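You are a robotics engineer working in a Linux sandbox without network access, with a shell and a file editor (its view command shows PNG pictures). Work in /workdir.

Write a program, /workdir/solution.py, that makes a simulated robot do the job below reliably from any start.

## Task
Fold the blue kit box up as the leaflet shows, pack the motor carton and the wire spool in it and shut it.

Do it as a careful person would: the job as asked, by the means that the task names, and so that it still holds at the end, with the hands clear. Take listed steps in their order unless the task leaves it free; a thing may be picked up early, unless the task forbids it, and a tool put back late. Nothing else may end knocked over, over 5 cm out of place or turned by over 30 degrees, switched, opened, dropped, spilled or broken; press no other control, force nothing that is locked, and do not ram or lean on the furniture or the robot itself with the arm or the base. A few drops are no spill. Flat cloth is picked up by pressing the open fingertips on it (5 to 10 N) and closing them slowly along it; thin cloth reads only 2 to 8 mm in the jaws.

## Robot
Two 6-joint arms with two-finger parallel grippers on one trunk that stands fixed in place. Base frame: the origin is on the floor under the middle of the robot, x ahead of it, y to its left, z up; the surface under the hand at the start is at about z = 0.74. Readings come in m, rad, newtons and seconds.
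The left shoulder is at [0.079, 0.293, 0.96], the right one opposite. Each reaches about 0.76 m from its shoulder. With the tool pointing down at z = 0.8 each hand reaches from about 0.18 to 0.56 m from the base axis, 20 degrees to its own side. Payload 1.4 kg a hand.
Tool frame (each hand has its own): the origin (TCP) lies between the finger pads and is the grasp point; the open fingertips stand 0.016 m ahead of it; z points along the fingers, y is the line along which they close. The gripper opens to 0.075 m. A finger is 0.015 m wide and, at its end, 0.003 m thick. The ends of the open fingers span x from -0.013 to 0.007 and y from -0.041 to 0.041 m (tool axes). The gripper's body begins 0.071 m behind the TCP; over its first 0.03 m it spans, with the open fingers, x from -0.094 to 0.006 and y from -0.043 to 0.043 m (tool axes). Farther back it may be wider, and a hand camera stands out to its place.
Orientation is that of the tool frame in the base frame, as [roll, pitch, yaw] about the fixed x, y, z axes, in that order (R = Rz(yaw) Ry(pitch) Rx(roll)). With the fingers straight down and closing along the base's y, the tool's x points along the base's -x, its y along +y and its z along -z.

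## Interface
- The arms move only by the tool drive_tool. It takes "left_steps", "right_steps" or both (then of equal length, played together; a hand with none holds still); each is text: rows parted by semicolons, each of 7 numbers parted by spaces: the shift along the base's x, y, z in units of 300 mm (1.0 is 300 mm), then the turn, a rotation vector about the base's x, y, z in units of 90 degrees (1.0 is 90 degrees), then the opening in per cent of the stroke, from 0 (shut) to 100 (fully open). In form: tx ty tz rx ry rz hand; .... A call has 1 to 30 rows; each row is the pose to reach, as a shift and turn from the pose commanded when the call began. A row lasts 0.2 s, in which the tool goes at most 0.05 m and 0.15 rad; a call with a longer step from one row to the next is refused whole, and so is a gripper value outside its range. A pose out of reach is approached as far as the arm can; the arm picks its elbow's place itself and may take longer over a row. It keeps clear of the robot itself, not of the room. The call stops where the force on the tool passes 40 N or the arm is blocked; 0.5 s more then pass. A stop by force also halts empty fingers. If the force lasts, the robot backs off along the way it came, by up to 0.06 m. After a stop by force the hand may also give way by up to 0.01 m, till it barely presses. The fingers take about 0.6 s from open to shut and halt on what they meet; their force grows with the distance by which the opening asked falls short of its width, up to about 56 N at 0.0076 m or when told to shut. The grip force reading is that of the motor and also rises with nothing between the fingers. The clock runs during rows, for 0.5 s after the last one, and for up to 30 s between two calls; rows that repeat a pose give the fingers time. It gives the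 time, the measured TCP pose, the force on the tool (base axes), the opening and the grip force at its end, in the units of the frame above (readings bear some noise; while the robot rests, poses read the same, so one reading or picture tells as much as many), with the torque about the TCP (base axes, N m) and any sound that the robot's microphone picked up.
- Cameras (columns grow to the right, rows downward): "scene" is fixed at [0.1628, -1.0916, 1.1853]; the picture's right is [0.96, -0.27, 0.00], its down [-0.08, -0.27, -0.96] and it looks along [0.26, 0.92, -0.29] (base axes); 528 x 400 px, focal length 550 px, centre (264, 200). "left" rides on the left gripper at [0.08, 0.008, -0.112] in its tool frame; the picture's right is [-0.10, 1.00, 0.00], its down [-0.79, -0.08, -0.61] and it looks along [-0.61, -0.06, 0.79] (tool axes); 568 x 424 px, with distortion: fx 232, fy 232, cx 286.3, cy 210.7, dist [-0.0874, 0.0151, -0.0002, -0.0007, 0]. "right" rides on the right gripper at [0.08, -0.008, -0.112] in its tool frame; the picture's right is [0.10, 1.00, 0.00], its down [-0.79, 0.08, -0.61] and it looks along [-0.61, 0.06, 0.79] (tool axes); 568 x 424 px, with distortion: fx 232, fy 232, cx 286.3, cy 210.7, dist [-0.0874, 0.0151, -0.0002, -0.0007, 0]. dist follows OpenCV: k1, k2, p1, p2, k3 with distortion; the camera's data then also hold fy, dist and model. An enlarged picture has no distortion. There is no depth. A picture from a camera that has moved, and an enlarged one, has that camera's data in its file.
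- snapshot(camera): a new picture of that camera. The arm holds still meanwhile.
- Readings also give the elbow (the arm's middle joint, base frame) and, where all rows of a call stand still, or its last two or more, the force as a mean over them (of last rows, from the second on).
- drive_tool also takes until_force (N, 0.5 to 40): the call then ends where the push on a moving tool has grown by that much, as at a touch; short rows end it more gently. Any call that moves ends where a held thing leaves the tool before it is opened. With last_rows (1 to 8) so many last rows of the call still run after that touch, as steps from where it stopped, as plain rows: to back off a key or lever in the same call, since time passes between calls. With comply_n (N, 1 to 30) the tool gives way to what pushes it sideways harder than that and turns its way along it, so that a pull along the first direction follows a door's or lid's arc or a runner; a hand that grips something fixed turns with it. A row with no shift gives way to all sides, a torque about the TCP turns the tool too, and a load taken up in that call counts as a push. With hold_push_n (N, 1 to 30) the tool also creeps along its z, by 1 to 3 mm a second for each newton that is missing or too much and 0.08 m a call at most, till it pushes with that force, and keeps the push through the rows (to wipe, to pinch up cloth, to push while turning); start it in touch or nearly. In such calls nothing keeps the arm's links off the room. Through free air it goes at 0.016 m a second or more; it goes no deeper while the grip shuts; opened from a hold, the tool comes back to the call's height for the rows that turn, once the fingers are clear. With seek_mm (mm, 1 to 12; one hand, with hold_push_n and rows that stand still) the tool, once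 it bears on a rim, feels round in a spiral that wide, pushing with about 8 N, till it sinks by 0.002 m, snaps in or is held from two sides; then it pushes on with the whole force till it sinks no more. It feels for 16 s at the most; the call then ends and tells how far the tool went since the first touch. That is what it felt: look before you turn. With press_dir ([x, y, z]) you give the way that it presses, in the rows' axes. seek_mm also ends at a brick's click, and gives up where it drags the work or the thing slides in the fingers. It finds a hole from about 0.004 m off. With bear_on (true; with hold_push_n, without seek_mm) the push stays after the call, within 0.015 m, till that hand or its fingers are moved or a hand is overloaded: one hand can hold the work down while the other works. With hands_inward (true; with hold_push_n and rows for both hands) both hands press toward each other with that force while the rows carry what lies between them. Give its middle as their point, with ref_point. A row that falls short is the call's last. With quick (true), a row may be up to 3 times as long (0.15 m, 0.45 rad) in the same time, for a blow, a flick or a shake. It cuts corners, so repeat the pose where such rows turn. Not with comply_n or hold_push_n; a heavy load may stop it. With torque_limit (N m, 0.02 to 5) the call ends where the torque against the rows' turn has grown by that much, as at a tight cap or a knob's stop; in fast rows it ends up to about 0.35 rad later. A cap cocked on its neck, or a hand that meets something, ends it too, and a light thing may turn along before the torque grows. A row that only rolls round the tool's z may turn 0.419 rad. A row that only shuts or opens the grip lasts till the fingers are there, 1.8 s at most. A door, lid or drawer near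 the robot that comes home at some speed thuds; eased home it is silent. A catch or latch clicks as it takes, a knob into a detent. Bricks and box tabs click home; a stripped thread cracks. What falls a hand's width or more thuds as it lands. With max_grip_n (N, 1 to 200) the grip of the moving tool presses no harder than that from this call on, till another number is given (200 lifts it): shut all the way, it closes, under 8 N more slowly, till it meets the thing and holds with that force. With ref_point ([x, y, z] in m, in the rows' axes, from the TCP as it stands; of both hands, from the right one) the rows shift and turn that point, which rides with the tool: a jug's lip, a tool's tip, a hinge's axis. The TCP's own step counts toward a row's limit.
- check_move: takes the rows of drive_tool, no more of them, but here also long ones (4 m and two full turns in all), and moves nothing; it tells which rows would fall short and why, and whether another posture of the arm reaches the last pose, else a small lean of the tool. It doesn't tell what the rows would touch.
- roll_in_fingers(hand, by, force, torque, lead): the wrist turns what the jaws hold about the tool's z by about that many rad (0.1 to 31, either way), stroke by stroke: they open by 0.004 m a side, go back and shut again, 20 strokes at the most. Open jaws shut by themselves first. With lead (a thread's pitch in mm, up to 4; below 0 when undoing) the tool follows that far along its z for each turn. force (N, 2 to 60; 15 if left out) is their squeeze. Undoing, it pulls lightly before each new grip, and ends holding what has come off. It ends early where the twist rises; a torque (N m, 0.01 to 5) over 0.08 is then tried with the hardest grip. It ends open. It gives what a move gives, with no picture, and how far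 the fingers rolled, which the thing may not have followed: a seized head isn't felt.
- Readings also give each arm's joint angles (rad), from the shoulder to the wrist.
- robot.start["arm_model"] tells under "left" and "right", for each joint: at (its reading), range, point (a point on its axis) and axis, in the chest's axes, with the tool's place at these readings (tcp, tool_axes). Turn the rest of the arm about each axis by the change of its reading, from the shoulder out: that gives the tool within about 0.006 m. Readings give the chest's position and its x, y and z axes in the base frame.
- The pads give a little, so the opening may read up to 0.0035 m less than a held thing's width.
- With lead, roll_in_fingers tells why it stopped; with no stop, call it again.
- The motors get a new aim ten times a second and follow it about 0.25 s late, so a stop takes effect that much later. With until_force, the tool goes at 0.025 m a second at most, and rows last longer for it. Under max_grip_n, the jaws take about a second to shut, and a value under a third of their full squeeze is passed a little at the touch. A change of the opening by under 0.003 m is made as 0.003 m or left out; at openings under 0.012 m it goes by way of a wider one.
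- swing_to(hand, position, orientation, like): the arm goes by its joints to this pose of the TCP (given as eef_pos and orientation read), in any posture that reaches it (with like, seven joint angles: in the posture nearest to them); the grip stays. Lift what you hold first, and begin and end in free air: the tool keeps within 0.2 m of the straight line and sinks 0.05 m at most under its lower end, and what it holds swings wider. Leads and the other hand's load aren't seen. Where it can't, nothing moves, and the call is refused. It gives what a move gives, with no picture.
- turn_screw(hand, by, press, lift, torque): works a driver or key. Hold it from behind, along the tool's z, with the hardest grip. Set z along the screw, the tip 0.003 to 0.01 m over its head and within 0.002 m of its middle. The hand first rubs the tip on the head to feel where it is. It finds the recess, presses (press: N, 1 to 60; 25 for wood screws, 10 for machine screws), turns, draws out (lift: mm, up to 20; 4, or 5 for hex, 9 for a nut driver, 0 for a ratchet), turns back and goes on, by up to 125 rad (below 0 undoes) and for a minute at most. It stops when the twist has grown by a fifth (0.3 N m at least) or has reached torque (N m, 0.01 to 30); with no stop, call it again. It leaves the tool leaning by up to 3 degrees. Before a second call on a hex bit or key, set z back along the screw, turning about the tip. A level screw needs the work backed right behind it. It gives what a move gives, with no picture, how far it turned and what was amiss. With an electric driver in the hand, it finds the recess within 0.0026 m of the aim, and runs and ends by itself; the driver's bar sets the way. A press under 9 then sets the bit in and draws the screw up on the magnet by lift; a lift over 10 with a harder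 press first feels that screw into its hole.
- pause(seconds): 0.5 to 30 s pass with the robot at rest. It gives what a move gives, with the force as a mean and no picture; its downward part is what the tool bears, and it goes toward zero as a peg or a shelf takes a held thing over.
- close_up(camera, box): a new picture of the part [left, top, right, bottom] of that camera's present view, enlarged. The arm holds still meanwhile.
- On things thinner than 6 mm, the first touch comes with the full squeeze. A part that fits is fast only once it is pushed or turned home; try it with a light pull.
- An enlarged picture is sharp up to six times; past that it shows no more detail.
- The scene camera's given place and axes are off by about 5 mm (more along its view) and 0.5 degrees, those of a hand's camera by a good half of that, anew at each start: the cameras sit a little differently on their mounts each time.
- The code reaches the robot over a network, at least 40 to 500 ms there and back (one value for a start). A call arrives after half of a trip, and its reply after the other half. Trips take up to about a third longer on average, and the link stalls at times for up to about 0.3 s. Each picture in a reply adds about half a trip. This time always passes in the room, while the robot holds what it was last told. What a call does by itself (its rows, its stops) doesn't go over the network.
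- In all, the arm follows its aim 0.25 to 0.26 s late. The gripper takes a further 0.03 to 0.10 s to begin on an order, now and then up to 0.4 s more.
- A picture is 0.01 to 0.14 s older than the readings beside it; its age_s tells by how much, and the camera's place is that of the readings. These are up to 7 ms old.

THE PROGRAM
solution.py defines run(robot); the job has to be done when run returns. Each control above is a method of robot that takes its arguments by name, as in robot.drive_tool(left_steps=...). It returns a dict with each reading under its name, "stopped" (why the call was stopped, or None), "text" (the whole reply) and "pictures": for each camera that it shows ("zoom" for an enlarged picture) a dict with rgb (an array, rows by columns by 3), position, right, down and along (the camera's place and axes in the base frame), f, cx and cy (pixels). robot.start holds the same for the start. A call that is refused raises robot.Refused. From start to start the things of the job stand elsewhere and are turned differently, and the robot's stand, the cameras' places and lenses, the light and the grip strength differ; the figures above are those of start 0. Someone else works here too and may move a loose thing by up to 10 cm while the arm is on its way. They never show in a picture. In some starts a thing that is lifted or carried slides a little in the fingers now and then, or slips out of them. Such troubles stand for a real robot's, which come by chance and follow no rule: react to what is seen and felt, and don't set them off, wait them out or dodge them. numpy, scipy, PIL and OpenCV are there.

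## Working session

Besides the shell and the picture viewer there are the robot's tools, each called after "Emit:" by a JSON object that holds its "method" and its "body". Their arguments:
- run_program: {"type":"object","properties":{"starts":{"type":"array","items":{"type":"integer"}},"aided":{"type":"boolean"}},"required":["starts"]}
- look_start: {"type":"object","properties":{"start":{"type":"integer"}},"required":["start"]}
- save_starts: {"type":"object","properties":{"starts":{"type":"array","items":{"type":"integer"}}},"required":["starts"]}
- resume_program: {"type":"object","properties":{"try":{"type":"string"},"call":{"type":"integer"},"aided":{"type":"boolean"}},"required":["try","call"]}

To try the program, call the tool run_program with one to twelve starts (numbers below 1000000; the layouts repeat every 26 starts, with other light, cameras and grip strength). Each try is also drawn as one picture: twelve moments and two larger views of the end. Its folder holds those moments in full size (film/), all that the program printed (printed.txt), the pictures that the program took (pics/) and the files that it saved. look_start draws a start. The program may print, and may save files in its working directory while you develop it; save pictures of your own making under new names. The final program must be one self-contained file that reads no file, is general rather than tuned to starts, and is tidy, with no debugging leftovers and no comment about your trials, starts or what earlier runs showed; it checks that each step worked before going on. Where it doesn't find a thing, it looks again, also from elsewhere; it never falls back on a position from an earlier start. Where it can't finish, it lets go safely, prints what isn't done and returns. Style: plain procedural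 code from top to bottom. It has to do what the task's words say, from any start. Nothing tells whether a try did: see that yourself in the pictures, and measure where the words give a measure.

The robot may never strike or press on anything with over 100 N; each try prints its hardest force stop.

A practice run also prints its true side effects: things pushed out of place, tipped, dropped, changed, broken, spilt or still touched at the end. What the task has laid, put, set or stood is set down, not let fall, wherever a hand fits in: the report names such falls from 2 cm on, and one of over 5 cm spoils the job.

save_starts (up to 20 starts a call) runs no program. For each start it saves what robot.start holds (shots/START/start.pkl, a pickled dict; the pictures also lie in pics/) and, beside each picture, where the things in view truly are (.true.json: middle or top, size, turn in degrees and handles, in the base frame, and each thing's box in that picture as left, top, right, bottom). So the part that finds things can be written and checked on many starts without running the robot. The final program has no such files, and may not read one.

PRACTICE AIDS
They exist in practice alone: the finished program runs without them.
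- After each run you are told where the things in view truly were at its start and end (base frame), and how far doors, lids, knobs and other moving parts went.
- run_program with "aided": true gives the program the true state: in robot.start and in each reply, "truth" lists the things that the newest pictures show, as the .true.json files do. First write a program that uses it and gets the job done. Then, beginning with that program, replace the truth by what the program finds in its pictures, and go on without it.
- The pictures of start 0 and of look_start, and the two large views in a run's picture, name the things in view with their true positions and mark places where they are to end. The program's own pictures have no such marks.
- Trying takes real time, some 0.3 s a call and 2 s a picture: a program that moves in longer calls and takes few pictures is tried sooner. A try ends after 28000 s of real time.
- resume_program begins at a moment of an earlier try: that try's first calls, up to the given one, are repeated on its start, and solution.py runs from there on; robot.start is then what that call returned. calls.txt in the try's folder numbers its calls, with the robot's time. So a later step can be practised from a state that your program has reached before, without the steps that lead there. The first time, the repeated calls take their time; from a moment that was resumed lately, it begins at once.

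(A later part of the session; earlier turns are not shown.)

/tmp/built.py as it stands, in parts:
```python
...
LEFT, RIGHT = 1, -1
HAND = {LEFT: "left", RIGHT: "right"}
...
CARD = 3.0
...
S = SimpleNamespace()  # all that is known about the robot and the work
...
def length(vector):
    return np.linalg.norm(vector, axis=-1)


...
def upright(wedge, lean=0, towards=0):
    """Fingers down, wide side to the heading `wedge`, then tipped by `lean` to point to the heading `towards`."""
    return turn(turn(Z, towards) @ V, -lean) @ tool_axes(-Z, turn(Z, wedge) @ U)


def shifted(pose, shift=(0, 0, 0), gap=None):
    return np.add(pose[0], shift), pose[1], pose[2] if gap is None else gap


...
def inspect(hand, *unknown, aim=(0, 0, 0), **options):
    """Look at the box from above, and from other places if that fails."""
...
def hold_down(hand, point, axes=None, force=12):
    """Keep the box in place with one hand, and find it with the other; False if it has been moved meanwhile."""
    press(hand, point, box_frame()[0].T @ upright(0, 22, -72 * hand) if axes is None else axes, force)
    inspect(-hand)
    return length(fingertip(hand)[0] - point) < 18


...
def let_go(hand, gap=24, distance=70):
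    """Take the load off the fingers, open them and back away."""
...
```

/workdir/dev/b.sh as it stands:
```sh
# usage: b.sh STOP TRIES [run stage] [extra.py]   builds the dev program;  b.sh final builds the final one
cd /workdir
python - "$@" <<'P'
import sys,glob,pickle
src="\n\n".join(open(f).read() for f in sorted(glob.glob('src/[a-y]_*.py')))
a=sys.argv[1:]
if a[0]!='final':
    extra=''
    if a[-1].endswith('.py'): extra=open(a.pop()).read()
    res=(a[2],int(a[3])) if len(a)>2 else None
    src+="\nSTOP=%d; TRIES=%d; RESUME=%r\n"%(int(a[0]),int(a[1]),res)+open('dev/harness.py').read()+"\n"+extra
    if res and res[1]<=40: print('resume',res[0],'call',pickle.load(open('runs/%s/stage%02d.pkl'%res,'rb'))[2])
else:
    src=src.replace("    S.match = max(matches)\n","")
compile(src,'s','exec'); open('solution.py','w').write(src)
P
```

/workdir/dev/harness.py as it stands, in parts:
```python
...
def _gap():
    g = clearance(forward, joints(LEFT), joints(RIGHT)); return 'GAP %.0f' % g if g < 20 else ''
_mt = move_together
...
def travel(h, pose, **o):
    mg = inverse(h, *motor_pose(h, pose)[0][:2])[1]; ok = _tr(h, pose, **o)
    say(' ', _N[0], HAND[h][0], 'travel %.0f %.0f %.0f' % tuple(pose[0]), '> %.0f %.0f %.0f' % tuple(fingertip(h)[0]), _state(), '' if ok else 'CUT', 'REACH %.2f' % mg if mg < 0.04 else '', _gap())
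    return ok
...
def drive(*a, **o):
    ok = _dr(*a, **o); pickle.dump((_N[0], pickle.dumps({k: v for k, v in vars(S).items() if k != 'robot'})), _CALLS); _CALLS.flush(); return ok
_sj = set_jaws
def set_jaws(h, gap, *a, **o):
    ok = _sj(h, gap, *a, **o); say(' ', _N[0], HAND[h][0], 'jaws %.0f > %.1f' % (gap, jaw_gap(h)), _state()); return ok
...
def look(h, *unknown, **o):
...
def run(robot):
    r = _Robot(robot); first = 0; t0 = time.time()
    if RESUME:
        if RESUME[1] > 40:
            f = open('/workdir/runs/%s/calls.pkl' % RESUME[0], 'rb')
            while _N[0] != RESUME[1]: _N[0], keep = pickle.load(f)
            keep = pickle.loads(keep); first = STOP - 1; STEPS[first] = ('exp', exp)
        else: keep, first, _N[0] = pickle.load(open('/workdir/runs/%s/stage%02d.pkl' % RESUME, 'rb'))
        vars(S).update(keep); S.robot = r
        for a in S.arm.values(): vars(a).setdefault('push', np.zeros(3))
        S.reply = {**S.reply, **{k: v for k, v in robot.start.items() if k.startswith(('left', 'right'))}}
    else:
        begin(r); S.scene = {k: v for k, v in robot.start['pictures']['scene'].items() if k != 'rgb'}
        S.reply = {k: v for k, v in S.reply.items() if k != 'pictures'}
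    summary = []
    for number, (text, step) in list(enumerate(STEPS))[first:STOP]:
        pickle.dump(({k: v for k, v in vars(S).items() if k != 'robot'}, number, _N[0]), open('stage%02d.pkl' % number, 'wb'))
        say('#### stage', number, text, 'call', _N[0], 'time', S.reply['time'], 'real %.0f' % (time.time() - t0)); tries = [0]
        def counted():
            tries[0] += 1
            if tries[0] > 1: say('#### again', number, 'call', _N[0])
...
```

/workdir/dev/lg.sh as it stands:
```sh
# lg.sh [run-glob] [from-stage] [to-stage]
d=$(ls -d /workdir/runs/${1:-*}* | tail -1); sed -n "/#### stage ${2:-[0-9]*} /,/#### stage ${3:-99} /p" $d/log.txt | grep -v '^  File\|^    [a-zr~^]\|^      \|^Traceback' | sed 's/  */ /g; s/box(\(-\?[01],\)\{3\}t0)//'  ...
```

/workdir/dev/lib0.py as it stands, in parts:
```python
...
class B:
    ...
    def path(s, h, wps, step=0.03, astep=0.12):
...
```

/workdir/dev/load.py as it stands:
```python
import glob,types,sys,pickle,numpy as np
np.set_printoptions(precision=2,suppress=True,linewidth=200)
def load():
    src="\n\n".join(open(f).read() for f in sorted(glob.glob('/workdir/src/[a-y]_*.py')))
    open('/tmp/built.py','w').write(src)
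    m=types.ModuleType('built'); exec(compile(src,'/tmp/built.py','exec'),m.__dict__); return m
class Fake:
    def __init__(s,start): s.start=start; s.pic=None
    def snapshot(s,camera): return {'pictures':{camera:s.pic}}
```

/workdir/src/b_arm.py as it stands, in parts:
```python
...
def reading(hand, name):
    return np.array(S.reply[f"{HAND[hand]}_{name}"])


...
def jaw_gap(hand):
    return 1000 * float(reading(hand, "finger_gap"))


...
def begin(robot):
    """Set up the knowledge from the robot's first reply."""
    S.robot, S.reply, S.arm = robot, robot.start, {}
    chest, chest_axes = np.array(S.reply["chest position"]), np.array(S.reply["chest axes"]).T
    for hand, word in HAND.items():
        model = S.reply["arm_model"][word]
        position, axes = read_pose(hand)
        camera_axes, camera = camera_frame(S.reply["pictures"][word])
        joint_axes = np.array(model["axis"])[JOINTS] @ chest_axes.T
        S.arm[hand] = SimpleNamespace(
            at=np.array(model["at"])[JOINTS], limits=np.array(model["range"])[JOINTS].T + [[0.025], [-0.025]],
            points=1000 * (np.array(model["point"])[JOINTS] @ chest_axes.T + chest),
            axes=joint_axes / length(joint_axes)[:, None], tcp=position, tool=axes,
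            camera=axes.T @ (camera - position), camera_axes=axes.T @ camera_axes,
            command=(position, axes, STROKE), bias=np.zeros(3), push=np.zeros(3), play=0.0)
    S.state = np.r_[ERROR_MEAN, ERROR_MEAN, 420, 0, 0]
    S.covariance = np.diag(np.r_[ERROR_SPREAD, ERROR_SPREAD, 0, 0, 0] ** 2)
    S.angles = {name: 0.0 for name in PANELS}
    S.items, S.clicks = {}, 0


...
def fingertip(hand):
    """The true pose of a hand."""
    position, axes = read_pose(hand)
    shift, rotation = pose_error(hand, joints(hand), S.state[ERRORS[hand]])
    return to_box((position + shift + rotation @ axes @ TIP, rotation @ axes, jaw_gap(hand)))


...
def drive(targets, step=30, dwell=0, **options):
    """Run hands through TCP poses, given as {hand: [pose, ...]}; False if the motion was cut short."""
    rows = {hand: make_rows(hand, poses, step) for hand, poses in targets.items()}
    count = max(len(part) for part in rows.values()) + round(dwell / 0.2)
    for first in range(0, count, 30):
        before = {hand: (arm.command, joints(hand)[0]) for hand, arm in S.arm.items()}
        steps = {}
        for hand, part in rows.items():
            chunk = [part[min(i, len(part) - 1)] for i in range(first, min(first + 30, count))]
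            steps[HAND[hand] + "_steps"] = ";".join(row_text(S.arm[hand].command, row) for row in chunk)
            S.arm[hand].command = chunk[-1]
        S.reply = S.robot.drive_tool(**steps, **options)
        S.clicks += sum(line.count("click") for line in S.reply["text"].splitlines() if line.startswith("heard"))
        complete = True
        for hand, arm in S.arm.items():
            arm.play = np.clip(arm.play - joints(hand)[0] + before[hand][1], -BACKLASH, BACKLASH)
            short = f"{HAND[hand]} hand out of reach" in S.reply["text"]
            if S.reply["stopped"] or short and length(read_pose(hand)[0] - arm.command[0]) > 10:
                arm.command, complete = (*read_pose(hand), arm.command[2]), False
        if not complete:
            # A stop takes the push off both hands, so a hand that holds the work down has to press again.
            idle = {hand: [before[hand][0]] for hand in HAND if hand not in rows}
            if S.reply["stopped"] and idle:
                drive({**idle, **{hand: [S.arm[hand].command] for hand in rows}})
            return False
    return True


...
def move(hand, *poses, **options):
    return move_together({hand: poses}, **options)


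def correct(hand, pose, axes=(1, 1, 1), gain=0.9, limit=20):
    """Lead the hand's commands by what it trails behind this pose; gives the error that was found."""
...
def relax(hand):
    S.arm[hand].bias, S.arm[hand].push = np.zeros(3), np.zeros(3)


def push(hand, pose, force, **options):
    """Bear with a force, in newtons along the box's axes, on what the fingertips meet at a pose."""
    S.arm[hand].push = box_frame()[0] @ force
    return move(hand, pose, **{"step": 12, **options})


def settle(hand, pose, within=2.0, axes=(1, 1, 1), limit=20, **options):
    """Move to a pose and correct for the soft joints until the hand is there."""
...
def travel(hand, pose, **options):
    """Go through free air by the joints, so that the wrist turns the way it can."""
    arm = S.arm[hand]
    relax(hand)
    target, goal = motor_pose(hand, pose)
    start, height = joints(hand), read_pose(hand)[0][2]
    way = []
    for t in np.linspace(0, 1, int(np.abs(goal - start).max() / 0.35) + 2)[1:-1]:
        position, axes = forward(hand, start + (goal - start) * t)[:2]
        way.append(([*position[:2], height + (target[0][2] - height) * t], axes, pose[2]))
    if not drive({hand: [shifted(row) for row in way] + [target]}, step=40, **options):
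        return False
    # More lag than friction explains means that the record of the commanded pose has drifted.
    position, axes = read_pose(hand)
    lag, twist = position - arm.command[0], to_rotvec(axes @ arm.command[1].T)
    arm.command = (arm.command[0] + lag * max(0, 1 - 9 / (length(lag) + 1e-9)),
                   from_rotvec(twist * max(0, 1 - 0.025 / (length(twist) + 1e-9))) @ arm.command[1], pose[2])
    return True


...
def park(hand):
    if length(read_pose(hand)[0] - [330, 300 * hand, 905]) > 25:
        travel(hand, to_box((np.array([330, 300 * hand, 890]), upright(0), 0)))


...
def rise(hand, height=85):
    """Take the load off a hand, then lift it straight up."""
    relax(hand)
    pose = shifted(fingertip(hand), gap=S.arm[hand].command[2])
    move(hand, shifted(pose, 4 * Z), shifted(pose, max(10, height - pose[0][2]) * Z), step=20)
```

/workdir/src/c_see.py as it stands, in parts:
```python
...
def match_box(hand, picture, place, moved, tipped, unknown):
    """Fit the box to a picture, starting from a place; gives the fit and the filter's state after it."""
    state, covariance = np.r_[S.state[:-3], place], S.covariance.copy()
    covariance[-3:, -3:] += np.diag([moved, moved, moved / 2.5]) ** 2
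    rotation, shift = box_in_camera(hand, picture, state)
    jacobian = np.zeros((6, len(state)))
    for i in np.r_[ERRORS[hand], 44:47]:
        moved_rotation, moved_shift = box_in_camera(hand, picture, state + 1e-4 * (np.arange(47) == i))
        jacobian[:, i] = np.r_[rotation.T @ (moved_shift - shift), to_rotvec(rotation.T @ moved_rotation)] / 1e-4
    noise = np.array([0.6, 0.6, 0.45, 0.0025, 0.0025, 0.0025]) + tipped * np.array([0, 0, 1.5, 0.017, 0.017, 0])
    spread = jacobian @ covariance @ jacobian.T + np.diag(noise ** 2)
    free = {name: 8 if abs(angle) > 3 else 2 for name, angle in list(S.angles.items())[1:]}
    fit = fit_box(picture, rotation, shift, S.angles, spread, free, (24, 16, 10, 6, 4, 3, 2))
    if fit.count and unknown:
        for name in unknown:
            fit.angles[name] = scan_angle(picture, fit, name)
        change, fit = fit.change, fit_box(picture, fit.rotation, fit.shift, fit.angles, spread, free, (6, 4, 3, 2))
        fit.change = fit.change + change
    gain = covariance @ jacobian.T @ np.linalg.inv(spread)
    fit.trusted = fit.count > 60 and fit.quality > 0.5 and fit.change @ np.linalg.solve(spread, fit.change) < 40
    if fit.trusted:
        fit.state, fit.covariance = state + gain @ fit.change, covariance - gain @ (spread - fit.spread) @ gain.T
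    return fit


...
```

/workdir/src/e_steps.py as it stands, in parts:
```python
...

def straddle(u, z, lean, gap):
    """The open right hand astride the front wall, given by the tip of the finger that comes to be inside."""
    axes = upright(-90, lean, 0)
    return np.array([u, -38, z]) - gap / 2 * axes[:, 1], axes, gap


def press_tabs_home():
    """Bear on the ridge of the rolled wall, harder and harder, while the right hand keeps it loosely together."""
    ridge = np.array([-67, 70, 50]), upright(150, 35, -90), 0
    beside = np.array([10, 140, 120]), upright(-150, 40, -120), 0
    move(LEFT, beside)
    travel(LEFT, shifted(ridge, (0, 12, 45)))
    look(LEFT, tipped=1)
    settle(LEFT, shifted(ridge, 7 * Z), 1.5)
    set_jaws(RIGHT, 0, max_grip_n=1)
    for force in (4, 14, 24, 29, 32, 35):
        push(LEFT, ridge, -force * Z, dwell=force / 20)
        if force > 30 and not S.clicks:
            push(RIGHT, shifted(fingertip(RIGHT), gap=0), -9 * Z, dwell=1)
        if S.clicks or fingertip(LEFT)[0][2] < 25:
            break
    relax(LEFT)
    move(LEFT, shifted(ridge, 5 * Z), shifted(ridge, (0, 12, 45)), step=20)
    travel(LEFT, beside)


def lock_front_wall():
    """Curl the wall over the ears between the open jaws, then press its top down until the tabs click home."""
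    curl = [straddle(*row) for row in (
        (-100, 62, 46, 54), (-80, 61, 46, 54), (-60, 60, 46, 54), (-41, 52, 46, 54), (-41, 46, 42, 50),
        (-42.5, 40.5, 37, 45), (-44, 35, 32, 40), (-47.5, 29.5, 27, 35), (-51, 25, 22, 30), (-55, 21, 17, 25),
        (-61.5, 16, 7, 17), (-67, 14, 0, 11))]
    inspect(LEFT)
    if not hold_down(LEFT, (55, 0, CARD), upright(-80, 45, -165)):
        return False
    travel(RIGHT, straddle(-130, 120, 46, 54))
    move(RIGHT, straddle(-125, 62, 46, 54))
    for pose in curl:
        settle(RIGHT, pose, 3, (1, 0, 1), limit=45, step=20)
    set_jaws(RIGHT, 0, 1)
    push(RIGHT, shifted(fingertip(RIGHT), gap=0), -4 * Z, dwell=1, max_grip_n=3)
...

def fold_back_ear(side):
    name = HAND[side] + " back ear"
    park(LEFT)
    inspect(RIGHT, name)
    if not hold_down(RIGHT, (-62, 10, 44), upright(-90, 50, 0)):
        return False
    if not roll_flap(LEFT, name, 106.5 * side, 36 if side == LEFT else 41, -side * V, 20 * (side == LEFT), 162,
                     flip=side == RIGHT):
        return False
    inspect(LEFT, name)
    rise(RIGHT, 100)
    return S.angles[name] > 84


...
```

```bash
cd /workdir; python - <<'E'
p='src/b_arm.py'; s=open(p).read()
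a=s.index('    if not drive({hand: [shifted(row)'); b=s.index('def set_jaws')
s=s[:a]+'''    if not drive({hand: way + [target]}, step=40, **options):
        return False
    if arm.adrift:
        # After a stop the commanded pose is known only roughly; this sets it anew.
        position, axes, _ = arm.command
        S.reply = S.robot.swing_to(hand=HAND[hand], position=(position / 1000).tolist(),
                                   orientation=Rotation.from_matrix(axes).as_euler("xyz").tolist(),
                                   like=reading(hand, "joint angles").tolist())
        arm.adrift = False
    return True


'''+s[b:]
s=s.replace("way.append(([*position[:2], height + (target[0][2] - height) * t], axes, pose[2]))","way.append((np.r_[position[:2], height + (target[0][2] - height) * t], axes, pose[2]))")
s=s.replace("push=np.zeros(3), play=0.0)","push=np.zeros(3), play=0.0, adrift=False)")
s=s.replace('''            if S.reply["stopped"] or short and''','''            arm.adrift |= bool(S.reply["stopped"]) or short
            if S.reply["stopped"] or short and''')
open(p,'w').write(s)
p='dev/harness.py'; s=open(p).read()
s=s.replace("vars(a).setdefault('push', np.zeros(3))","vars(a).setdefault('push', np.zeros(3)); vars(a).setdefault('adrift', True)")
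s=s.replace("return 'GAP %.0f' % g if g < 20 else ''","return 'GAP %.0f' % g if g < 0 else ''")
open(p,'w').write(s)
p='src/e_steps.py'; s=open(p).read()
a=s.index('def straddle('); b=s.index('def fold_back_ear')
s=s[:a]+'''def straddle(u, z, lean, gap):
    """The open right hand astride the front wall, given by the tip of the finger that stays outside."""
    axes = upright(-90, lean, 0)
    return np.array([u, -39, z]) + gap / 2 * axes[:, 1], axes, gap


def holds_wall():
    return 7 < jaw_gap(RIGHT) < 13


def press_tabs_home():
    """Bear on the ridge of the rolled wall, harder and harder, while the right hand keeps it loosely together."""
    ridge = np.array([-67, 72, 50]), upright(160, 28, -115), 0
    beside = np.array([10, 120, 120]), upright(-150, 35, -125), 0
    move(LEFT, beside)
    travel(LEFT, shifted(ridge, (10, 20, 35)))
    look(LEFT, tipped=1)
    settle(LEFT, shifted(ridge, 7 * Z), 1.5)
    set_jaws(RIGHT, 0, max_grip_n=1)
    grip = shifted(fingertip(RIGHT), gap=0)
    for force in (4, 14, 24, 28, 31, 34):
        push(LEFT, ridge, -force * Z, dwell=force / 20)
        if force > 20 and not S.clicks:
            push(RIGHT, grip, -force / 3 * Z, dwell=1)
        if S.clicks or fingertip(LEFT)[0][2] < 25:
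            break
    push(RIGHT, grip, -3 * Z)
    relax(LEFT)
    move(LEFT, shifted(ridge, 5 * Z), shifted(ridge, (10, 20, 35)), step=20)
    travel(LEFT, beside)


def lock_front_wall():
    """Curl the wall over the ears between the open jaws, then press its top down until the tabs click home."""
    lift = [straddle(u, z, 46, 43) for u, z in ((-160, 90), (-155, 31), (-110, 31), (-92, 29))]
    curl = [straddle(-78, *row) for row in ((27, 46, 43), (26, 40, 41), (25, 32, 37), (23, 26, 32), (21, 21, 27),
                                            (19, 16, 21), (17, 9, 17), (15, 0, 12))]
    inspect(LEFT)
    if not hold_down(LEFT, (55, 0, CARD), upright(-80, 45, -165)):
        return False
    travel(RIGHT, lift[0])
    settle(RIGHT, lift[1], 3)
    move(RIGHT, *lift[2:], step=15)
    for pose in curl:
        push(RIGHT, pose, (4, 0, -2))
        if correct(RIGHT, pose, (0, 0.5, 1), 0.7) > 3:
            move(RIGHT, pose)
    set_jaws(RIGHT, 0, 1)
    relax(RIGHT)
    push(RIGHT, shifted(fingertip(RIGHT), gap=0), -3 * Z, dwell=1, max_grip_n=3)
    S.angles.update({"front": 90, "top": 55, "inner": 125, "left side": 89, "right side": 89,
                     "left front ear": 90, "right front ear": 90})
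    if holds_wall():
        rise(LEFT)
    for _ in range(2):
        if holds_wall() and not S.clicks:
            press_tabs_home()
    if not S.clicks:
        relax(RIGHT)
        move(RIGHT, *curl[::-1], *lift[::-1], step=8, max_grip_n=200)
        S.angles.update(front=50, top=25, inner=75)
        return False
    park(LEFT)
    let_go(RIGHT, 40, 85)
    S.angles.update(top=82, inner=98)
    return True


'''+s[b:]
open(p,'w').write(s)
E
python -c "
import sys; sys.path.insert(0,'dev')
from load import *
m=load(); print(m.straddle(-78,27,46,43)[0], m.straddle(-78,15,0,12)[0])"
sh dev/b.sh 16 1 073_start14 13
```

```text
[-63.06 -39.    42.47] [-72. -39.  15.]
resume 073_start14 call 279
```

Emit:
{"method": "resume_program", "body": {"try": "073_start14", "call": 279, "aided": true}}

```text
start 14: the program ran to its end; ended at 632 s after 84 calls; force stops 0; side effects: none; picture: runs/076_start14/film.png
truly, at the start (base frame, m): blue kit box middle [0.386, -0.01, 0.741], turned -99.0 degrees; motor carton middle [0.458, 0.267, 0.754], turned 42.0 degrees; blue kit box inside top [0.388, -0.01, 0.743], turned -99.0 degrees; wire spool middle [0.478, -0.206, 0.753], turned -111.0 degrees; blue kit box left front ear middle [0.304, 0.112, 0.741], turned to -0.0 degrees (shut 90.0, open 0.0); blue kit box left side middle [0.403, 0.097, 0.741], turned to 0.0 degrees (shut 90.0, open 0.0); blue kit box left back ear middle [0.499, 0.081, 0.741], turned to 0.0 degrees (shut 90.0, open 0.0); blue kit box front wall middle [0.289, 0.005, 0.741], turned to -0.0 degrees (shut 90.0, open 0.0); blue kit box wall top middle [0.264, 0.009, 0.741], turned to -0.0 degrees (shut 90.0, open 0.0); blue kit box inner wall middle [0.24, 0.013, 0.741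], turned to -0.0 degrees (shut 90.0, open 0.0); blue kit box back wall middle [0.483, -0.026, 0.741], turned to -0.0 degrees (shut 90.0, open 0.0); blue kit box left lid wing middle [0.593, 0.056, 0.741], turned to 0.0 degrees (shut 90.0, open 0.0); blue kit box right front ear middle [0.27, -0.101, 0.741], turned to -0.0 degrees (shut 90.0, open 0.0); blue kit box right side middle [0.369, -0.117, 0.741], turned to 0.0 degrees (shut 90.0, open 0.0); blue kit box lid middle [0.575, -0.04, 0.741], turned to 0.0 degrees (shut 90.0, open 0.0); blue kit box right back ear middle [0.465, -0.132, 0.741], turned to 0.0 degrees (shut 90.0, open 0.0)
truly, at the end (base frame, m): blue kit box middle [0.406, -0.006, 0.741], turned -1.0 degrees; motor carton middle [0.448, 0.401, 0.754], turned 13.0 degrees; blue kit box inside top [0.406, -0.004, 0.743], turned -1.0 degrees; wire spool middle [0.451, -0.372, 0.753], turned -133.0 degrees; blue kit box lid flap middle [0.408, 0.274, 0.742], turned to 0.1 degrees (shut 90.0, open 0.0); blue kit box left lid wing middle [0.309, 0.189, 0.742], turned to 1.0 degrees (shut 90.0, open 0.0); blue kit box lid middle [0.408, 0.185, 0.742], turned to 0.0 degrees (shut 90.0, open 0.0); blue kit box wall top middle [0.405, -0.109, 0.779], turned to 32.5 degrees (shut 90.0, open 0.0); blue kit box left back ear middle [0.315, 0.092, 0.763], turned to -10.2 degrees (shut 90.0, open 0.0); blue kit box inner wall middle [0.405, -0.089, 0.789], turned to 75.7 degrees (shut 90.0, open 0.0); blue kit box left front ear middle [0.344, -0.08, 0.764], turned to 87.7 degrees (shut 90.0, open 0.0); blue kit box front wall middle [0.405, -0.096, 0.759], turned to 52.4 degrees (shut 90.0, open 0.0); blue kit box right lid wing middle [0.506, 0.187, 0.742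], turned to 0.5 degrees (shut 90.0, open 0.0); blue kit box back wall middle [0.407, 0.092, 0.741], turned to 0.0 degrees (shut 90.0, open 0.0); blue kit box right back ear middle [0.497, 0.091, 0.763], turned to -3.8 degrees (shut 90.0, open 0.0); blue kit box left side middle [0.318, -0.005, 0.763], turned to 86.8 degrees (shut 90.0, open 0.0)
truly, parts that move: blue kit box left front ear turns from 90 (shut) to 0 (open) degrees: -0 at the start, -0 to 104.2 on the way, 87.7 at the end; blue kit box left side turns from 90 (shut) to 0 (open) degrees: 0 at the start, 0 to 92.2 on the way, 86.8 at the end; blue kit box left back ear turns from 90 (shut) to 0 (open) degrees: 0 at the start, -10.3 to 0 on the way, -10.2 at the end; blue kit box front wall turns from 90 (shut) to 0 (open) degrees: -0 at the start, -0 to 90.7 on the way, 52.4 at the end; blue kit box wall top turns from 90 (shut) to 0 (open) degrees: -0 at the start, -0 to 57.9 on the way, 32.5 at the end; blue kit box inner wall turns from 90 (shut) to 0 (open) degrees: -0 at the start, -0 to 128 on the way, 75.7 at the end; blue kit box back wall turns from 90 (shut) to 0 (open) degrees: -0 at the start, -0.2 to 0.8 on the way, 0 at the end; blue kit box left lid wing turns from 90 (shut) to 0 (open) degrees: 0 at the start, 0 to 1.2 on the way, 1 at the end
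stage 13 Unfinished('dev limit')
FAILED stage 13 roll the front wall over and lock it call 363
end 13 calls 363 retries ['13 x2']
```

```bash
cd /workdir; sh dev/lg.sh
```

```text
#### stage 13 roll the front wall over and lock it call 279 time 481.7 real 0
 281 l travel 83 68 106 > 84 69 106  
LOOK 282 l 386/0.82 ok [407.5 -18.7 88.6] err [1.1 0.8 0.4] feL 95/91 beR -8/-4 cpu0.3
 283 l travel 55 0 78 > 55 3 79  
 284 l 55 0 11 > 56 1 14 F-0,0,1 g0  
 285 l 55 0 11 > 56 0 9 b-0,-0,-3 F0,-0,-1 g0  
 286 l 55 0 3 > 59 2 1 b-0,-0,-3 F2,3,17 g0  
 288 r travel -86 64 106 > -88 64 105  
LOOK 289 r 344/0.84 ok [406.7 -18.6 88.4] err [0.2 1. 0.1] beR -9/-4 cpu0.2
 290 r travel -145 -39 105 > -144 -38 106  
 291 r -140 -39 46 > -141 -41 48 F0,-0,1 g43  
 292 r -77 -39 44 > -80 -40 46 F-1,1,1 g43  in=81 fr=71 
 293 r -63 -39 42 > -64 -40 45 F-5,0,2 g44  in=74 fr=85 
 294 r -63 -39 42 > -64 -40 45 b-0,0,-2 F-4,-0,2 g44  
 295 r -62 -39 39 > -61 -40 40 b-0,0,-2 F-4,-4,2 g41  in=82 top=4 fr=91 
 296 r -62 -39 35 > -61 -40 36 b-0,1,-3 F-5,-0,3 g36  in=95 top=6 
 297 r -64 -39 30 > -62 -40 32 b-0,1,-4 F-5,4,2 g31  in=108 
 ! 298 stopped in row 1 (right hand): the held thing left the tool; the commanded pose is now the measured one
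 299 r -65 -39 26 > -66 -41 32 b-0,2,-5 F-2,0,1 g26  in=119 top=8 fr=88 feR=89 CUT 
 300 r -65 -39 26 > -63 -41 31 b0,2,-9 F-8,2,8 g26  top=6 fr=91 
 ! 301 stopped in row 1 (right hand): the held thing left the tool; the commanded pose is now the measured one
 302 r -68 -39 22 > -68 -40 30 b0,2,-9 F-2,-1,0 g20 box(-2,1,-0,t0) in=127 top=11 CUT 
 303 r -68 -39 22 > -66 -39 28 b0,3,-15 F-9,6,11 g20 box(-2,1,-0,t0) 
 304 r -70 -39 18 > -67 -39 27 b0,3,-15 F-9,5,12 g18 box(-2,1,-0,t0) top=17 
 305 r -70 -39 18 > -67 -40 27 b0,3,-20 F-8,0,14 g18 box(-2,1,-0,t0) 
 306 r -72 -39 15 > -68 -40 25 b0,3,-20 F-9,5,13 g14 box(-2,1,-0,t0) top=31 sR=86 
 307 r -72 -39 15 > -69 -40 25 b0,2,-20 F-6,3,13 g14 box(-2,1,-0,t0) top=33 
 308 r jaws 0 > 9.0 box(-2,1,1,t0) in=125 top=50
 309 r -70 -40 25 > -72 -39 26 F-1,1,4 g10 box(-2,1,1,t0) in=121 top=52 
 310 l 58 -2 85 > 63 -3 74 F-0,-0,-2 g0 box(-2,1,1,t0) 
 311 l 10 120 120 > 14 120 113 F-2,-3,-0 g0 box(-2,1,1,t0) 
 313 l travel -57 92 85 > -56 91 87 box(-2,1,1,t0) 
LOOK 314 l 39/0.30? 41/0.33? FAILED [406.7 -18.6 88.4] err [ 1.2 2. -0.9] in 125/121 beR -9/-4 cpu0.4
 315 l -67 72 57 > -66 74 59 F1,2,0 g0 box(-2,1,1,t0) 
 316 l -67 72 57 > -67 71 58 b-1,-2,-1 F1,2,0 g0 box(-2,1,1,t0) 
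 317 l -67 72 57 > -68 71 58 b-1,-1,-2 F-1,-1,-1 g0 box(-2,1,1,t0) 
 318 l -67 72 57 > -67 72 56 b0,1,-4 F-0,0,0 g0 box(-2,1,1,t0) 
 319 r jaws 0 > 10.4 box(-2,1,1,t0) 
 320 l -67 72 50 > -60 80 40 b0,1,-4 F1,-0,3 g0 box(-2,1,1,t0) 
 321 l -67 72 50 > -59 80 37 b0,1,-4 F1,-0,13 g0 box(-2,1,1,t0) 
 322 l -67 72 50 > -55 83 33 b0,1,-4 F2,0,24 g0 box(-2,1,1,t0) 
 323 r -72 -39 26 > -73 -40 24 F-1,0,9 g10 box(-2,1,1,t0) 
 324 l -67 72 50 > -53 85 29 b0,1,-4 F-1,-1,27 g0 box(-2,1,1,t0) 
 325 r -72 -39 26 > -72 -40 19 F2,-4,8 g11 box(-2,1,1,t0) 
 326 l -67 72 50 > -53 85 28 b0,1,-4 F1,0,29 g0 box(-2,1,1,t0) top=54 
 327 r -72 -39 26 > -73 -40 17 F-0,-1,6 g11 box(-2,1,1,t0) 
 ! 328 stopped in row 5 (left hand): the arm was blocked; the commanded pose is now the measured one
 329 l -67 72 50 > -57 79 38 b0,1,-4 F-0,0,3 g0 box(-2,1,1,t0) CUT 
 330 r -72 -39 26 > -74 -39 11 F1,-0,6 g11 box(-2,1,-0,t0) top=55 
 331 r -72 -39 26 > -74 -39 14 F3,-4,-1 g11 box(-2,1,-0,t0) 
 332 l -57 92 85 > -52 100 74 F-4,-2,-1 g0 box(-2,2,-0,t0) 
 334 l travel 10 120 120 > 11 121 118 box(-2,2,-0,t0) 
 335 l 10 120 120 > 10 120 119 F0,-1,1 g0 box(-2,2,-0,t0) 
 336 l travel -57 92 85 > -55 92 85 box(-2,2,-0,t0) 
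LOOK 337 l 35/0.35? 36/0.32? FAILED [406.7 -18.6 88.4] err [2.2 2. 0.1] in 125/120 beR -9/-4 cpu0.4
 338 l -67 72 57 > -67 75 58 F3,1,0 g0 box(-2,2,-0,t0) 
 339 l -67 72 57 > -67 70 58 b0,-2,-1 F-1,-0,1 g0 box(-2,2,-0,t0) 
 340 l -67 72 57 > -66 69 58 b-0,-1,-2 F-0,0,0 g0 box(-2,2,-0,t0) 
 341 l -67 72 57 > -67 70 57 b-1,2,-3 F2,0,0 g0 box(-2,2,-0,t0) 
 342 r jaws 0 > 10.8 box(-3,2,-0,t0) 
 343 l -67 72 50 > -60 80 38 b-0,3,-3 F2,1,2 g0 box(-2,2,-0,t0) 
 344 l -67 72 50 > -59 82 36 b-0,3,-3 F0,-1,13 g0 box(-2,2,-0,t0) 
 345 l -67 72 50 > -54 84 33 b-0,3,-3 F0,-1,22 g0 box(-2,2,-0,t0) 
 346 r -74 -38 14 > -75 -38 10 F-1,0,6 g11 box(-2,2,-0,t0) 
 347 l -67 72 50 > -53 85 29 b-0,3,-3 F0,-2,25 g0 box(-2,2,-0,t0) 
 348 r -74 -38 14 > -75 -38 5 F-2,1,6 g11 box(-3,2,-0,t0) top=57 
 349 l -67 72 50 > -52 86 27 b-0,3,-3 F2,-3,29 g0 box(-3,2,-0,t0) 
 350 r -74 -38 14 > -75 -38 3 F-0,-0,5 g11 box(-3,2,-0,t0) 
 ! 351 stopped in row 6 (left hand): the arm was blocked; the commanded pose is now the measured one
 352 l -67 72 50 > -57 80 37 b-0,3,-3 F1,0,2 g0 box(-3,2,-0,t0) CUT 
 353 r -74 -38 14 > -76 -37 1 F-1,1,8 g11 box(-3,2,-0,t0) 
 354 r -74 -38 14 > -75 -37 2 F0,-1,2 g11 box(-3,2,-0,t0) 
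 355 l -57 92 85 > -51 100 72 F-2,-2,-1 g0 box(-3,3,-0,t0) 
 357 l travel 10 120 120 > 10 120 121 box(-3,3,-0,t0) 
 358 r -145 -39 105 > -144 -38 99 F-0,0,0 g44 box(13,1,1,t0) in=76 feL=88 top=32 fr=52 feR=86 sR=85 
 359 l 10 120 131 > 12 121 127 F-1,0,-2 g0 box(13,1,1,t0) 
 360 l travel 316 86 150 > 316 88 152 box(13,1,1,t0) 
 361 r -144 -38 109 > -145 -37 104 F1,-5,-1 g44 box(13,1,1,t0) 
 363 r travel -283 69 150 > -283 69 149 box(13,1,1,t0) 
#### again 13 call 363
<run_path>.Unfinished: dev limit

#### end 13 call 363 time 631.4 real 107
```

```bash
cd /workdir; python - <<'E'
p='src/e_steps.py'; s=open(p).read()
a=s.index('def press_tabs_home('); b=s.index('def lock_front_wall')
s=s[:a]+'''def touch_ridge():
    """Feel for the narrow ridge of the rolled wall with the left fingertip; gives the pose that rests on it."""
    for u in (-71, -76, -66):
        ridge = np.array([u, 70, 50]), upright(160, 28, -115), 0
        relax(LEFT)
        move(LEFT, shifted(fingertip(LEFT), max(0, 62 - fingertip(LEFT)[0][2]) * Z, 0))
        settle(LEFT, shifted(ridge, 6 * Z), 1.5)
        push(LEFT, ridge, -4 * Z)
        if length(fingertip(LEFT)[0] - ridge[0]) < 5:
            return ridge
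    return None


def press_tabs_home():
    """Bear on the ridge harder and harder, while the right hand keeps the wall loosely together and slides down it."""
    beside = np.array([10, 120, 120]), upright(-150, 35, -125), 0
    above = np.array([-58, 90, 85]), upright(160, 28, -115), 0
    move(LEFT, beside)
    look(LEFT, tipped=1)
    travel(LEFT, above)
    ridge, grip = touch_ridge(), shifted(fingertip(RIGHT), gap=0)
    for force in (14, 23, 26, 29, 32) if ridge else ():
        push(LEFT, ridge, -force * Z, dwell=force / 20)
        if force > 20 and not S.clicks:
            push(RIGHT, grip, -force / 3 * Z, dwell=1.4, max_grip_n=1)
        if S.clicks or fingertip(LEFT)[0][2] < 30:
            break
    push(RIGHT, grip, -3 * Z)
    relax(LEFT)
    move(LEFT, shifted(fingertip(LEFT), gap=0), shifted(above, (-10, -15, -20)), above, step=20)
    travel(LEFT, beside)


'''+s[b:]
s=s.replace('''((27, 46, 43), (26, 40, 41), (25, 32, 37), (23, 26, 32), (21, 21, 27),
                                            (19, 16, 21), (17, 9, 17), (15, 0, 12))]''','''((27, 46, 43), (24, 42, 43), (19, 37, 42), (15, 32, 39), (14, 27, 34),
                                            (14, 22, 29), (14, 17, 24), (14, 7, 17), (14, 0, 12))]''')
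s=s.replace("push(RIGHT, pose, (4, 0, -2))","push(RIGHT, pose, (4, 0, -3))")
open(p,'w').write(s)
E
sh dev/b.sh 16 1 073_start14 13
```

```text
resume 073_start14 call 279
```

Emit:
{"method": "resume_program", "body": {"try": "073_start14", "call": 279, "aided": true}}

```text
start 14: the program ran to its end; ended at 638 s after 89 calls; force stops 0; side effects: none; picture: runs/077_start14/film.png
truly, at the start (base frame, m): blue kit box middle [0.386, -0.01, 0.741], turned -99.0 degrees; motor carton middle [0.458, 0.267, 0.754], turned 42.0 degrees; blue kit box inside top [0.388, -0.01, 0.743], turned -99.0 degrees; wire spool middle [0.478, -0.206, 0.753], turned -111.0 degrees; blue kit box left front ear middle [0.304, 0.112, 0.741], turned to -0.0 degrees (shut 90.0, open 0.0); blue kit box left side middle [0.403, 0.097, 0.741], turned to 0.0 degrees (shut 90.0, open 0.0); blue kit box left back ear middle [0.499, 0.081, 0.741], turned to 0.0 degrees (shut 90.0, open 0.0); blue kit box front wall middle [0.289, 0.005, 0.741], turned to -0.0 degrees (shut 90.0, open 0.0); blue kit box wall top middle [0.264, 0.009, 0.741], turned to -0.0 degrees (shut 90.0, open 0.0); blue kit box inner wall middle [0.24, 0.013, 0.741], turned to -0.0 degrees (shut 90.0, open 0.0); blue kit box back wall middle [0.483, -0.026, 0.741], turned to -0.0 degrees (shut 90.0, open 0.0); blue kit box left lid wing middle [0.593, 0.056, 0.741], turned to 0.0 degrees (shut 90.0, open 0.0); blue kit box right front ear middle [0.27, -0.101, 0.741], turned to -0.0 degrees (shut 90.0, open 0.0); blue kit box right side middle [0.369, -0.117, 0.741], turned to 0.0 degrees (shut 90.0, open 0.0); blue kit box lid middle [0.575, -0.04, 0.741], turned to 0.0 degrees (shut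 90.0, open 0.0); blue kit box right back ear middle [0.465, -0.132, 0.741], turned to 0.0 degrees (shut 90.0, open 0.0)
truly, at the end (base frame, m): blue kit box middle [0.4, -0.015, 0.742], turned 6.0 degrees; motor carton middle [0.448, 0.401, 0.754], turned 13.0 degrees; blue kit box inside top [0.4, -0.013, 0.743], turned 6.0 degrees; wire spool middle [0.451, -0.372, 0.753], turned -133.0 degrees; blue kit box wall top middle [0.408, -0.088, 0.785], turned to 79.6 degrees (shut 90.0, open 0.0); blue kit box inner wall middle [0.407, -0.084, 0.765], turned to 99.3 degrees (shut 90.0, open 0.0); blue kit box front wall middle [0.408, -0.091, 0.763], turned to 89.4 degrees (shut 90.0, open 0.0); blue kit box left front ear middle [0.348, -0.094, 0.763], turned to 89.5 degrees (shut 90.0, open 0.0); blue kit box left back ear middle [0.33, 0.049, 0.763], turned to 95.5 degrees (shut 90.0, open 0.0); blue kit box back wall middle [0.389, 0.083, 0.742], turned to -0.0 degrees (shut 90.0, open 0.0); blue kit box left side middle [0.314, -0.024, 0.763], turned to 89.7 degrees (shut 90.0, open 0.0); blue kit box right side middle [0.486, -0.005, 0.763], turned to 89.7 degrees (shut 90.0, open 0.0); blue kit box right back ear middle [0.454, 0.065, 0.763], turned to 89.2 degrees (shut 90.0, open 0.0); blue kit box left lid wing middle [0.281, 0.168, 0.742], turned to 1.0 degrees (shut 90.0, open 0.0); blue kit box lid middle [0.379, 0.175, 0.741], turned to 0.0 degrees (shut 90.0, open 0.0); blue kit box right lid wing middle [0.477, 0.189, 0.742], turned to 0.5 degrees (shut 90.0, open 0.0)
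truly, parts that move: blue kit box left front ear turns from 90 (shut) to 0 (open) degrees: -0 at the start, -0 to 91.2 on the way, 89.5 at the end; blue kit box left side turns from 90 (shut) to 0 (open) degrees: 0 at the start, 0 to 90 on the way, 89.7 at the end; blue kit box left back ear turns from 90 (shut) to 0 (open) degrees: 0 at the start, -10.3 to 164 on the way, 95.5 at the end; blue kit box front wall turns from 90 (shut) to 0 (open) degrees: -0 at the start, -0 to 90.7 on the way, 89.4 at the end; blue kit box wall top turns from 90 (shut) to 0 (open) degrees: -0 at the start, -0 to 81.3 on the way, 79.6 at the end; blue kit box inner wall turns from 90 (shut) to 0 (open) degrees: -0 at the start, -0 to 127.1 on the way, 99.3 at the end; blue kit box back wall turns from 90 (shut) to 0 (open) degrees: -0 at the start, -0.3 to 0.2 on the way, -0 at the end; blue kit box left lid wing turns from 90 (shut) to 0 (open) degrees: 0 at the start, 0 to 1.2 on the way, 1 at the end
end 16 calls 368 retries []
```

```bash
cd /workdir; sh dev/lg.sh | tail -n +11
```

```text
 291 r -140 -39 46 > -139 -36 43 b3,3,-2 F0,-1,0 g43  
 292 r -140 -39 46 > -139 -37 45 b2,1,1 F1,3,0 g43  
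 293 r -77 -39 44 > -80 -39 45 b2,1,1 F-2,-3,-0 g43  in=81 fr=72 
 294 r -63 -39 42 > -63 -38 42 b2,1,1 F-5,2,4 g44  fr=85 
 295 r -62 -39 38 > -60 -38 38 b2,0,1 F-3,1,2 g43  in=84 top=4 fr=90 
 296 r -61 -39 32 > -60 -38 35 b2,0,2 F-4,-1,3 g40  in=93 top=6 
 297 r -61 -39 25 > -60 -38 31 b2,-0,-1 F-5,2,5 g37  in=101 
 298 r -61 -39 25 > -58 -38 29 b2,-0,-5 F-7,4,8 g41  
 ! 299 stopped in row 1 (right hand): the held thing left the tool; the commanded pose is now the measured one
 300 r -63 -39 22 > -62 -40 28 b2,-0,-5 F-0,-1,1 g34  in=114 top=8 fr=86 feR=89 CUT 
 301 r -63 -39 22 > -60 -39 22 b2,-0,-9 F-7,5,9 g34  in=119 fr=91 
 302 r -65 -39 19 > -61 -40 19 b2,-0,-9 F-7,2,7 g28  in=127 top=12 
 303 r -67 -39 18 > -63 -40 17 b2,0,-9 F-7,6,8 g24  top=20 
 ! 304 stopped in row 2 (right hand): the held thing left the tool; the commanded pose is now the measured one
 305 r -70 -39 15 > -69 -39 15 b2,0,-9 F-2,0,-1 g17 box(-3,1,1,t0) in=124 top=39 sR=87 CUT 
 306 r -72 -39 14 > -69 -39 13 b2,1,-9 F-7,4,7 g13 box(-3,-0,1,t0) top=47 
 307 r jaws 0 > 8.3 box(-2,-0,1,t0) top=57
 308 r -71 -40 13 > -72 -39 13 F-0,1,3 g10 box(-3,-0,1,t0) in=120 
 309 l 61 -2 85 > 65 1 78 F-0,-3,-2 g0 box(-2,-0,1,t0) 
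 310 l 10 120 120 > 17 118 111 F-2,-1,0 g0 box(-2,-0,1,t0) 
LOOK 311 l 196/0.86 ok [406.8 -20. 88.6] err [ 0.3 0.6 -0.7] in 125/120 top 53/58 fr 84/91 cpu0.2
 313 l travel -58 90 85 > -58 89 87  top=58 
 314 l -58 89 87 > -58 90 88 F-1,1,-1 g0  
 315 l -71 70 56 > -70 73 58 F4,2,0 g0  
 316 l -71 70 56 > -71 70 56 b-1,-3,-2 F2,1,0 g0  
 317 l -71 70 50 > -70 72 49 b-1,-3,-2 F-0,1,5 g0  
 318 l -71 70 50 > -69 74 47 b-1,-3,-2 F2,-0,15 g0  top=60 
 ! 319 heard: click, click
 319 l -71 70 50 > -64 76 42 b-1,-3,-2 F1,1,25 g0  in=99 top=81 sL=89 sR=89 
 320 r -71 -38 13 > -71 -39 13 F-0,1,3 g9  
 321 l -58 90 85 > -59 88 83 F-4,-2,-1 g0  
 322 l travel 10 120 120 > 10 122 119  
 323 l travel 318 85 150 > 320 84 149  
 324 r -71 -38 13 > -69 -41 15 F-1,0,-0 g9 box(1,-2,1,t0) 
 325 r jaws 40 > 40.4 box(2,-2,1,t0) top=80
 326 r -70 -40 98 > -68 -42 91 F1,0,-2 g40 box(2,-2,1,t0) 
#### stage 14 fold the left back ear in call 326 time 555.2 real 52
 328 r travel -86 64 106 > -86 64 105 box(2,-2,1,t0) 
LOOK 329 r 331/0.83 ok [409.8 -19.6 88.9] err [ 1.3 -2.1 -0.3] feL 93/90 fr 76/89 beL -10/-10 cpu0.4
 330 r travel -62 10 119 > -63 12 120 box(2,1,0,t0) 
 331 r -62 10 52 > -62 9 52 F-1,-1,1 g0 box(2,1,0,t0) 
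 332 r -62 10 44 > -65 11 42 F-2,0,15 g0 box(2,1,0,t0) 
 333 l travel 83 68 106 > 85 65 108 box(2,1,0,t0) 
LOOK 334 l 323/0.73 ok [408.2 -18.6 88.9] err [-0.3 -1. -0.3] top 83/80 fr 80/91 beR -9/-4 cpu0.2
 335 l travel 109 96 96 > 109 97 95  
 336 l 109 94 21 > 108 94 23 F1,0,1 g52  
 337 l jaws 0 > 2.2 box(3,8,5,t0) beL=23
 339 l 39 76 22 > 36 83 22 F-2,1,0 g2 box(4,6,4,t0) beL=164 
 340 l 71 51 23 > 69 58 22 F-0,1,-1 g2 box(4,6,4,t0) beL=98 
 341 l 69 58 22 > 69 59 22 F2,4,-0 g2 box(4,6,4,t0) 
 342 l jaws 24 > 24.0 box(4,6,4,t0) beL=96
 343 l 69 59 92 > 69 60 90 F3,4,-1 g24 box(4,6,4,t0) 
 344 l travel 83 68 106 > 83 69 105 box(4,6,4,t0) 
LOOK 345 l 297/0.66 297/0.66 ok [402.3 -14.5 93. ] err [-0.2 0.1 -0.3] feL 93/90 fr 81/90 sR 92/89 beL 95/96 beR -7/-4 cpu1.1
 346 r -68 9 100 > -68 9 97 F1,-5,-2 g0  
#### stage 15 fold the right back ear in call 346 time 594.5 real 80
 347 l travel 318 56 150 > 317 56 148  
 348 r travel -81 70 106 > -81 69 105  
LOOK 349 r 331/0.81 ok [402.1 -14.5 93. ] err [ 0.6 0.1 -0.3] feL 94/90 fr 79/89 beL 100/96 cpu0.3
 350 r travel -62 10 119 > -62 12 118  
 351 r -62 10 52 > -62 9 55 F-0,-0,2 g0  
 352 r -62 10 44 > -67 11 42 F0,3,15 g0  
 353 l travel 88 62 106 > 88 61 106  
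LOOK 354 l 306/0.67 304/0.67 ok [402.7 -13.9 93. ] err [ 1.2 0.7 -0.2] feL 94/90 top 83/80 fr 81/90 sR 92/89 beR -9/-4 cpu0.6
 355 l travel 114 -89 97 > 111 -87 100  
 356 l 114 -92 22 > 111 -94 26 F1,-0,1 g44  
 357 l 114 -92 22 > 115 -90 18 b3,1,-4 F-2,-3,0 g44  
 358 l 114 -92 22 > 114 -92 21 b2,-0,-1 F1,2,0 g44  
 359 l jaws 0 > 2.1  sR=91 beR=1
 361 l 35 -73 21 > 39 -65 21 b2,-0,-1 F1,2,2 g2 box(-1,2,3,t0) beR=153 
 362 l 71 -45 20 > 74 -38 22 b2,-0,-1 F1,1,1 g2 box(-1,2,3,t0) beR=91 
 363 l 74 -38 22 > 74 -38 22 F-2,-4,0 g2 box(-1,2,3,t0) 
 364 l jaws 24 > 24.1 box(-1,2,3,t0) beR=89
 365 l 73 -37 92 > 74 -38 87 F-4,-6,-0 g24 box(-1,2,3,t0) 
 366 l travel 88 61 106 > 90 57 105 box(-1,2,3,t0) 
LOOK 367 l 298/0.67 299/0.67 ok [400.1 -14.3 96.2] err [-0.3 0.3 -0. ] feL 94/90 top 83/80 fr 82/91 sR 93/90 beR 88/89 cpu1.0
 368 r -66 10 100 > -64 11 97 F0,2,-1 g0  
#### end 16 call 368 time 638.1 real 111
```

```bash
cd /workdir; python - <<'E'
p='src/c_see.py'; s=open(p).read()
s=s.replace("for name, angle in list(S.angles.items())[1:]}","for name, angle in S.angles.items() if name not in S.locked}")
open(p,'w').write(s)
p='src/b_arm.py'; s=open(p).read()
s=s.replace("    S.items, S.clicks = {}, 0\n","    S.locked, S.items, S.clicks = {\"base\"}, {}, 0\n")
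open(p,'w').write(s)
p='src/e_steps.py'; s=open(p).read()
s=s.replace('''    S.angles.update({"front": 90, "top": 55, "inner": 125, "left side": 89, "right side": 89,
                     "left front ear": 90, "right front ear": 90})
''','''    rolled = {"front": 90, "top": 57, "inner": 121, "left side": 90, "right side": 90,
              "left front ear": 90, "right front ear": 90}
    S.angles.update(rolled)
    S.locked = {"base", *rolled}
''')
s=s.replace('''        S.angles.update(front=50, top=25, inner=75)
''','''        S.angles.update(front=50, top=28, inner=75)
        S.locked = {"base"}
''')
s=s.replace("S.angles.update(top=82, inner=98)","S.angles.update(top=80, inner=99)")
open(p,'w').write(s)
p='dev/harness.py'; s=open(p).read()
s=s.replace("        vars(S).update(keep); S.robot = r\n","""        vars(S).update(keep); S.robot = r
        if not hasattr(S, 'locked'):
            S.locked = {'base'}
            if S.clicks: S.angles.update({'front': 90, 'top': 80, 'inner': 99, 'left side': 90, 'right side': 90, 'left front ear': 90, 'right front ear': 90}); S.locked |= {'front', 'top', 'inner', 'left side', 'right side', 'left front ear', 'right front ear'}
""")
open(p,'w').write(s)
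E
sh dev/b.sh 20 1 077_start14 16
```

```text
resume 077_start14 call 368
```

Emit:
{"method": "resume_program", "body": {"try": "077_start14", "call": 368, "aided": true}}

```text
start 14: the program ran to its end; ended at 760 s after 56 calls; force stops 0; side effects: kit box front is still touched; kit box inner is still touched; picture: runs/078_start14/film.png
truly, at the start (base frame, m): blue kit box middle [0.386, -0.01, 0.741], turned -99.0 degrees; motor carton middle [0.458, 0.267, 0.754], turned 42.0 degrees; blue kit box inside top [0.388, -0.01, 0.743], turned -99.0 degrees; wire spool middle [0.478, -0.206, 0.753], turned -111.0 degrees; blue kit box left front ear middle [0.304, 0.112, 0.741], turned to -0.0 degrees (shut 90.0, open 0.0); blue kit box left side middle [0.403, 0.097, 0.741], turned to 0.0 degrees (shut 90.0, open 0.0); blue kit box left back ear middle [0.499, 0.081, 0.741], turned to 0.0 degrees (shut 90.0, open 0.0); blue kit box front wall middle [0.289, 0.005, 0.741], turned to -0.0 degrees (shut 90.0, open 0.0); blue kit box wall top middle [0.264, 0.009, 0.741], turned to -0.0 degrees (shut 90.0, open 0.0); blue kit box inner wall middle [0.24, 0.013, 0.741], turned to -0.0 degrees (shut 90.0, open 0.0); blue kit box back wall middle [0.483, -0.026, 0.741], turned to -0.0 degrees (shut 90.0, open 0.0); blue kit box left lid wing middle [0.593, 0.056, 0.741], turned to 0.0 degrees (shut 90.0, open 0.0); blue kit box right front ear middle [0.27, -0.101, 0.741], turned to -0.0 degrees (shut 90.0, open 0.0); blue kit box right side middle [0.369, -0.117, 0.741], turned to 0.0 degrees (shut 90.0, open 0.0); blue kit box lid middle [0.575, -0.04, 0.741], turned to 0.0 degrees (shut 90.0, open 0.0); blue kit box right back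 ear middle [0.465, -0.132, 0.741], turned to 0.0 degrees (shut 90.0, open 0.0)
truly, at the end (base frame, m): blue kit box middle [0.432, -0.055, 0.741], turned 13.0 degrees; motor carton middle [0.448, 0.401, 0.754], turned 13.0 degrees; blue kit box inside top [0.432, -0.054, 0.743], turned 13.0 degrees; wire spool middle [0.451, -0.372, 0.753], turned -133.0 degrees; blue kit box inner wall middle [0.448, -0.124, 0.765], turned to 101.5 degrees (shut 90.0, open 0.0); blue kit box front wall middle [0.449, -0.13, 0.763], turned to 89.6 degrees (shut 90.0, open 0.0); blue kit box wall top middle [0.449, -0.127, 0.785], turned to 79.0 degrees (shut 90.0, open 0.0); blue kit box left front ear middle [0.391, -0.14, 0.763], turned to 89.6 degrees (shut 90.0, open 0.0); blue kit box left side middle [0.348, -0.075, 0.763], turned to 89.5 degrees (shut 90.0, open 0.0); blue kit box right side middle [0.517, -0.036, 0.763], turned to 89.6 degrees (shut 90.0, open 0.0); blue kit box lid flap middle [0.376, 0.193, 0.807], turned to 79.5 degrees (shut 90.0, open 0.0); blue kit box left lid wing middle [0.31, 0.107, 0.787], turned to 84.6 degrees (shut 90.0, open 0.0); blue kit box left back ear middle [0.356, 0.0, 0.763], turned to 95.4 degrees (shut 90.0, open 0.0); blue kit box lid middle [0.391, 0.127, 0.771], turned to 1.8 degrees (shut 90.0, open 0.0); blue kit box right back ear middle [0.477, 0.03, 0.763], turned to 89.2 degrees (shut 90.0, open 0.0); blue kit box back wall middle [0.411, 0.04, 0.747], turned to 13.6 degrees (shut 90.0, open 0.0)
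truly, parts that move: blue kit box left front ear turns from 90 (shut) to 0 (open) degrees: -0 at the start, -0 to 91.2 on the way, 89.6 at the end; blue kit box left side turns from 90 (shut) to 0 (open) degrees: 0 at the start, 0 to 90 on the way, 89.5 at the end; blue kit box left back ear turns from 90 (shut) to 0 (open) degrees: 0 at the start, -10.3 to 164 on the way, 95.4 at the end; blue kit box front wall turns from 90 (shut) to 0 (open) degrees: -0 at the start, -0 to 90.7 on the way, 89.6 at the end; blue kit box wall top turns from 90 (shut) to 0 (open) degrees: -0 at the start, -0 to 81.3 on the way, 79 at the end; blue kit box inner wall turns from 90 (shut) to 0 (open) degrees: -0 at the start, -0 to 127.1 on the way, 101.5 at the end; blue kit box back wall turns from 90 (shut) to 0 (open) degrees: -0 at the start, -1.2 to 90.6 on the way, 13.6 at the end; blue kit box left lid wing turns from 90 (shut) to 0 (open) degrees: 0 at the start, 0 to 145.7 on the way, 84.6 at the end
end 20 calls 424 retries []
```

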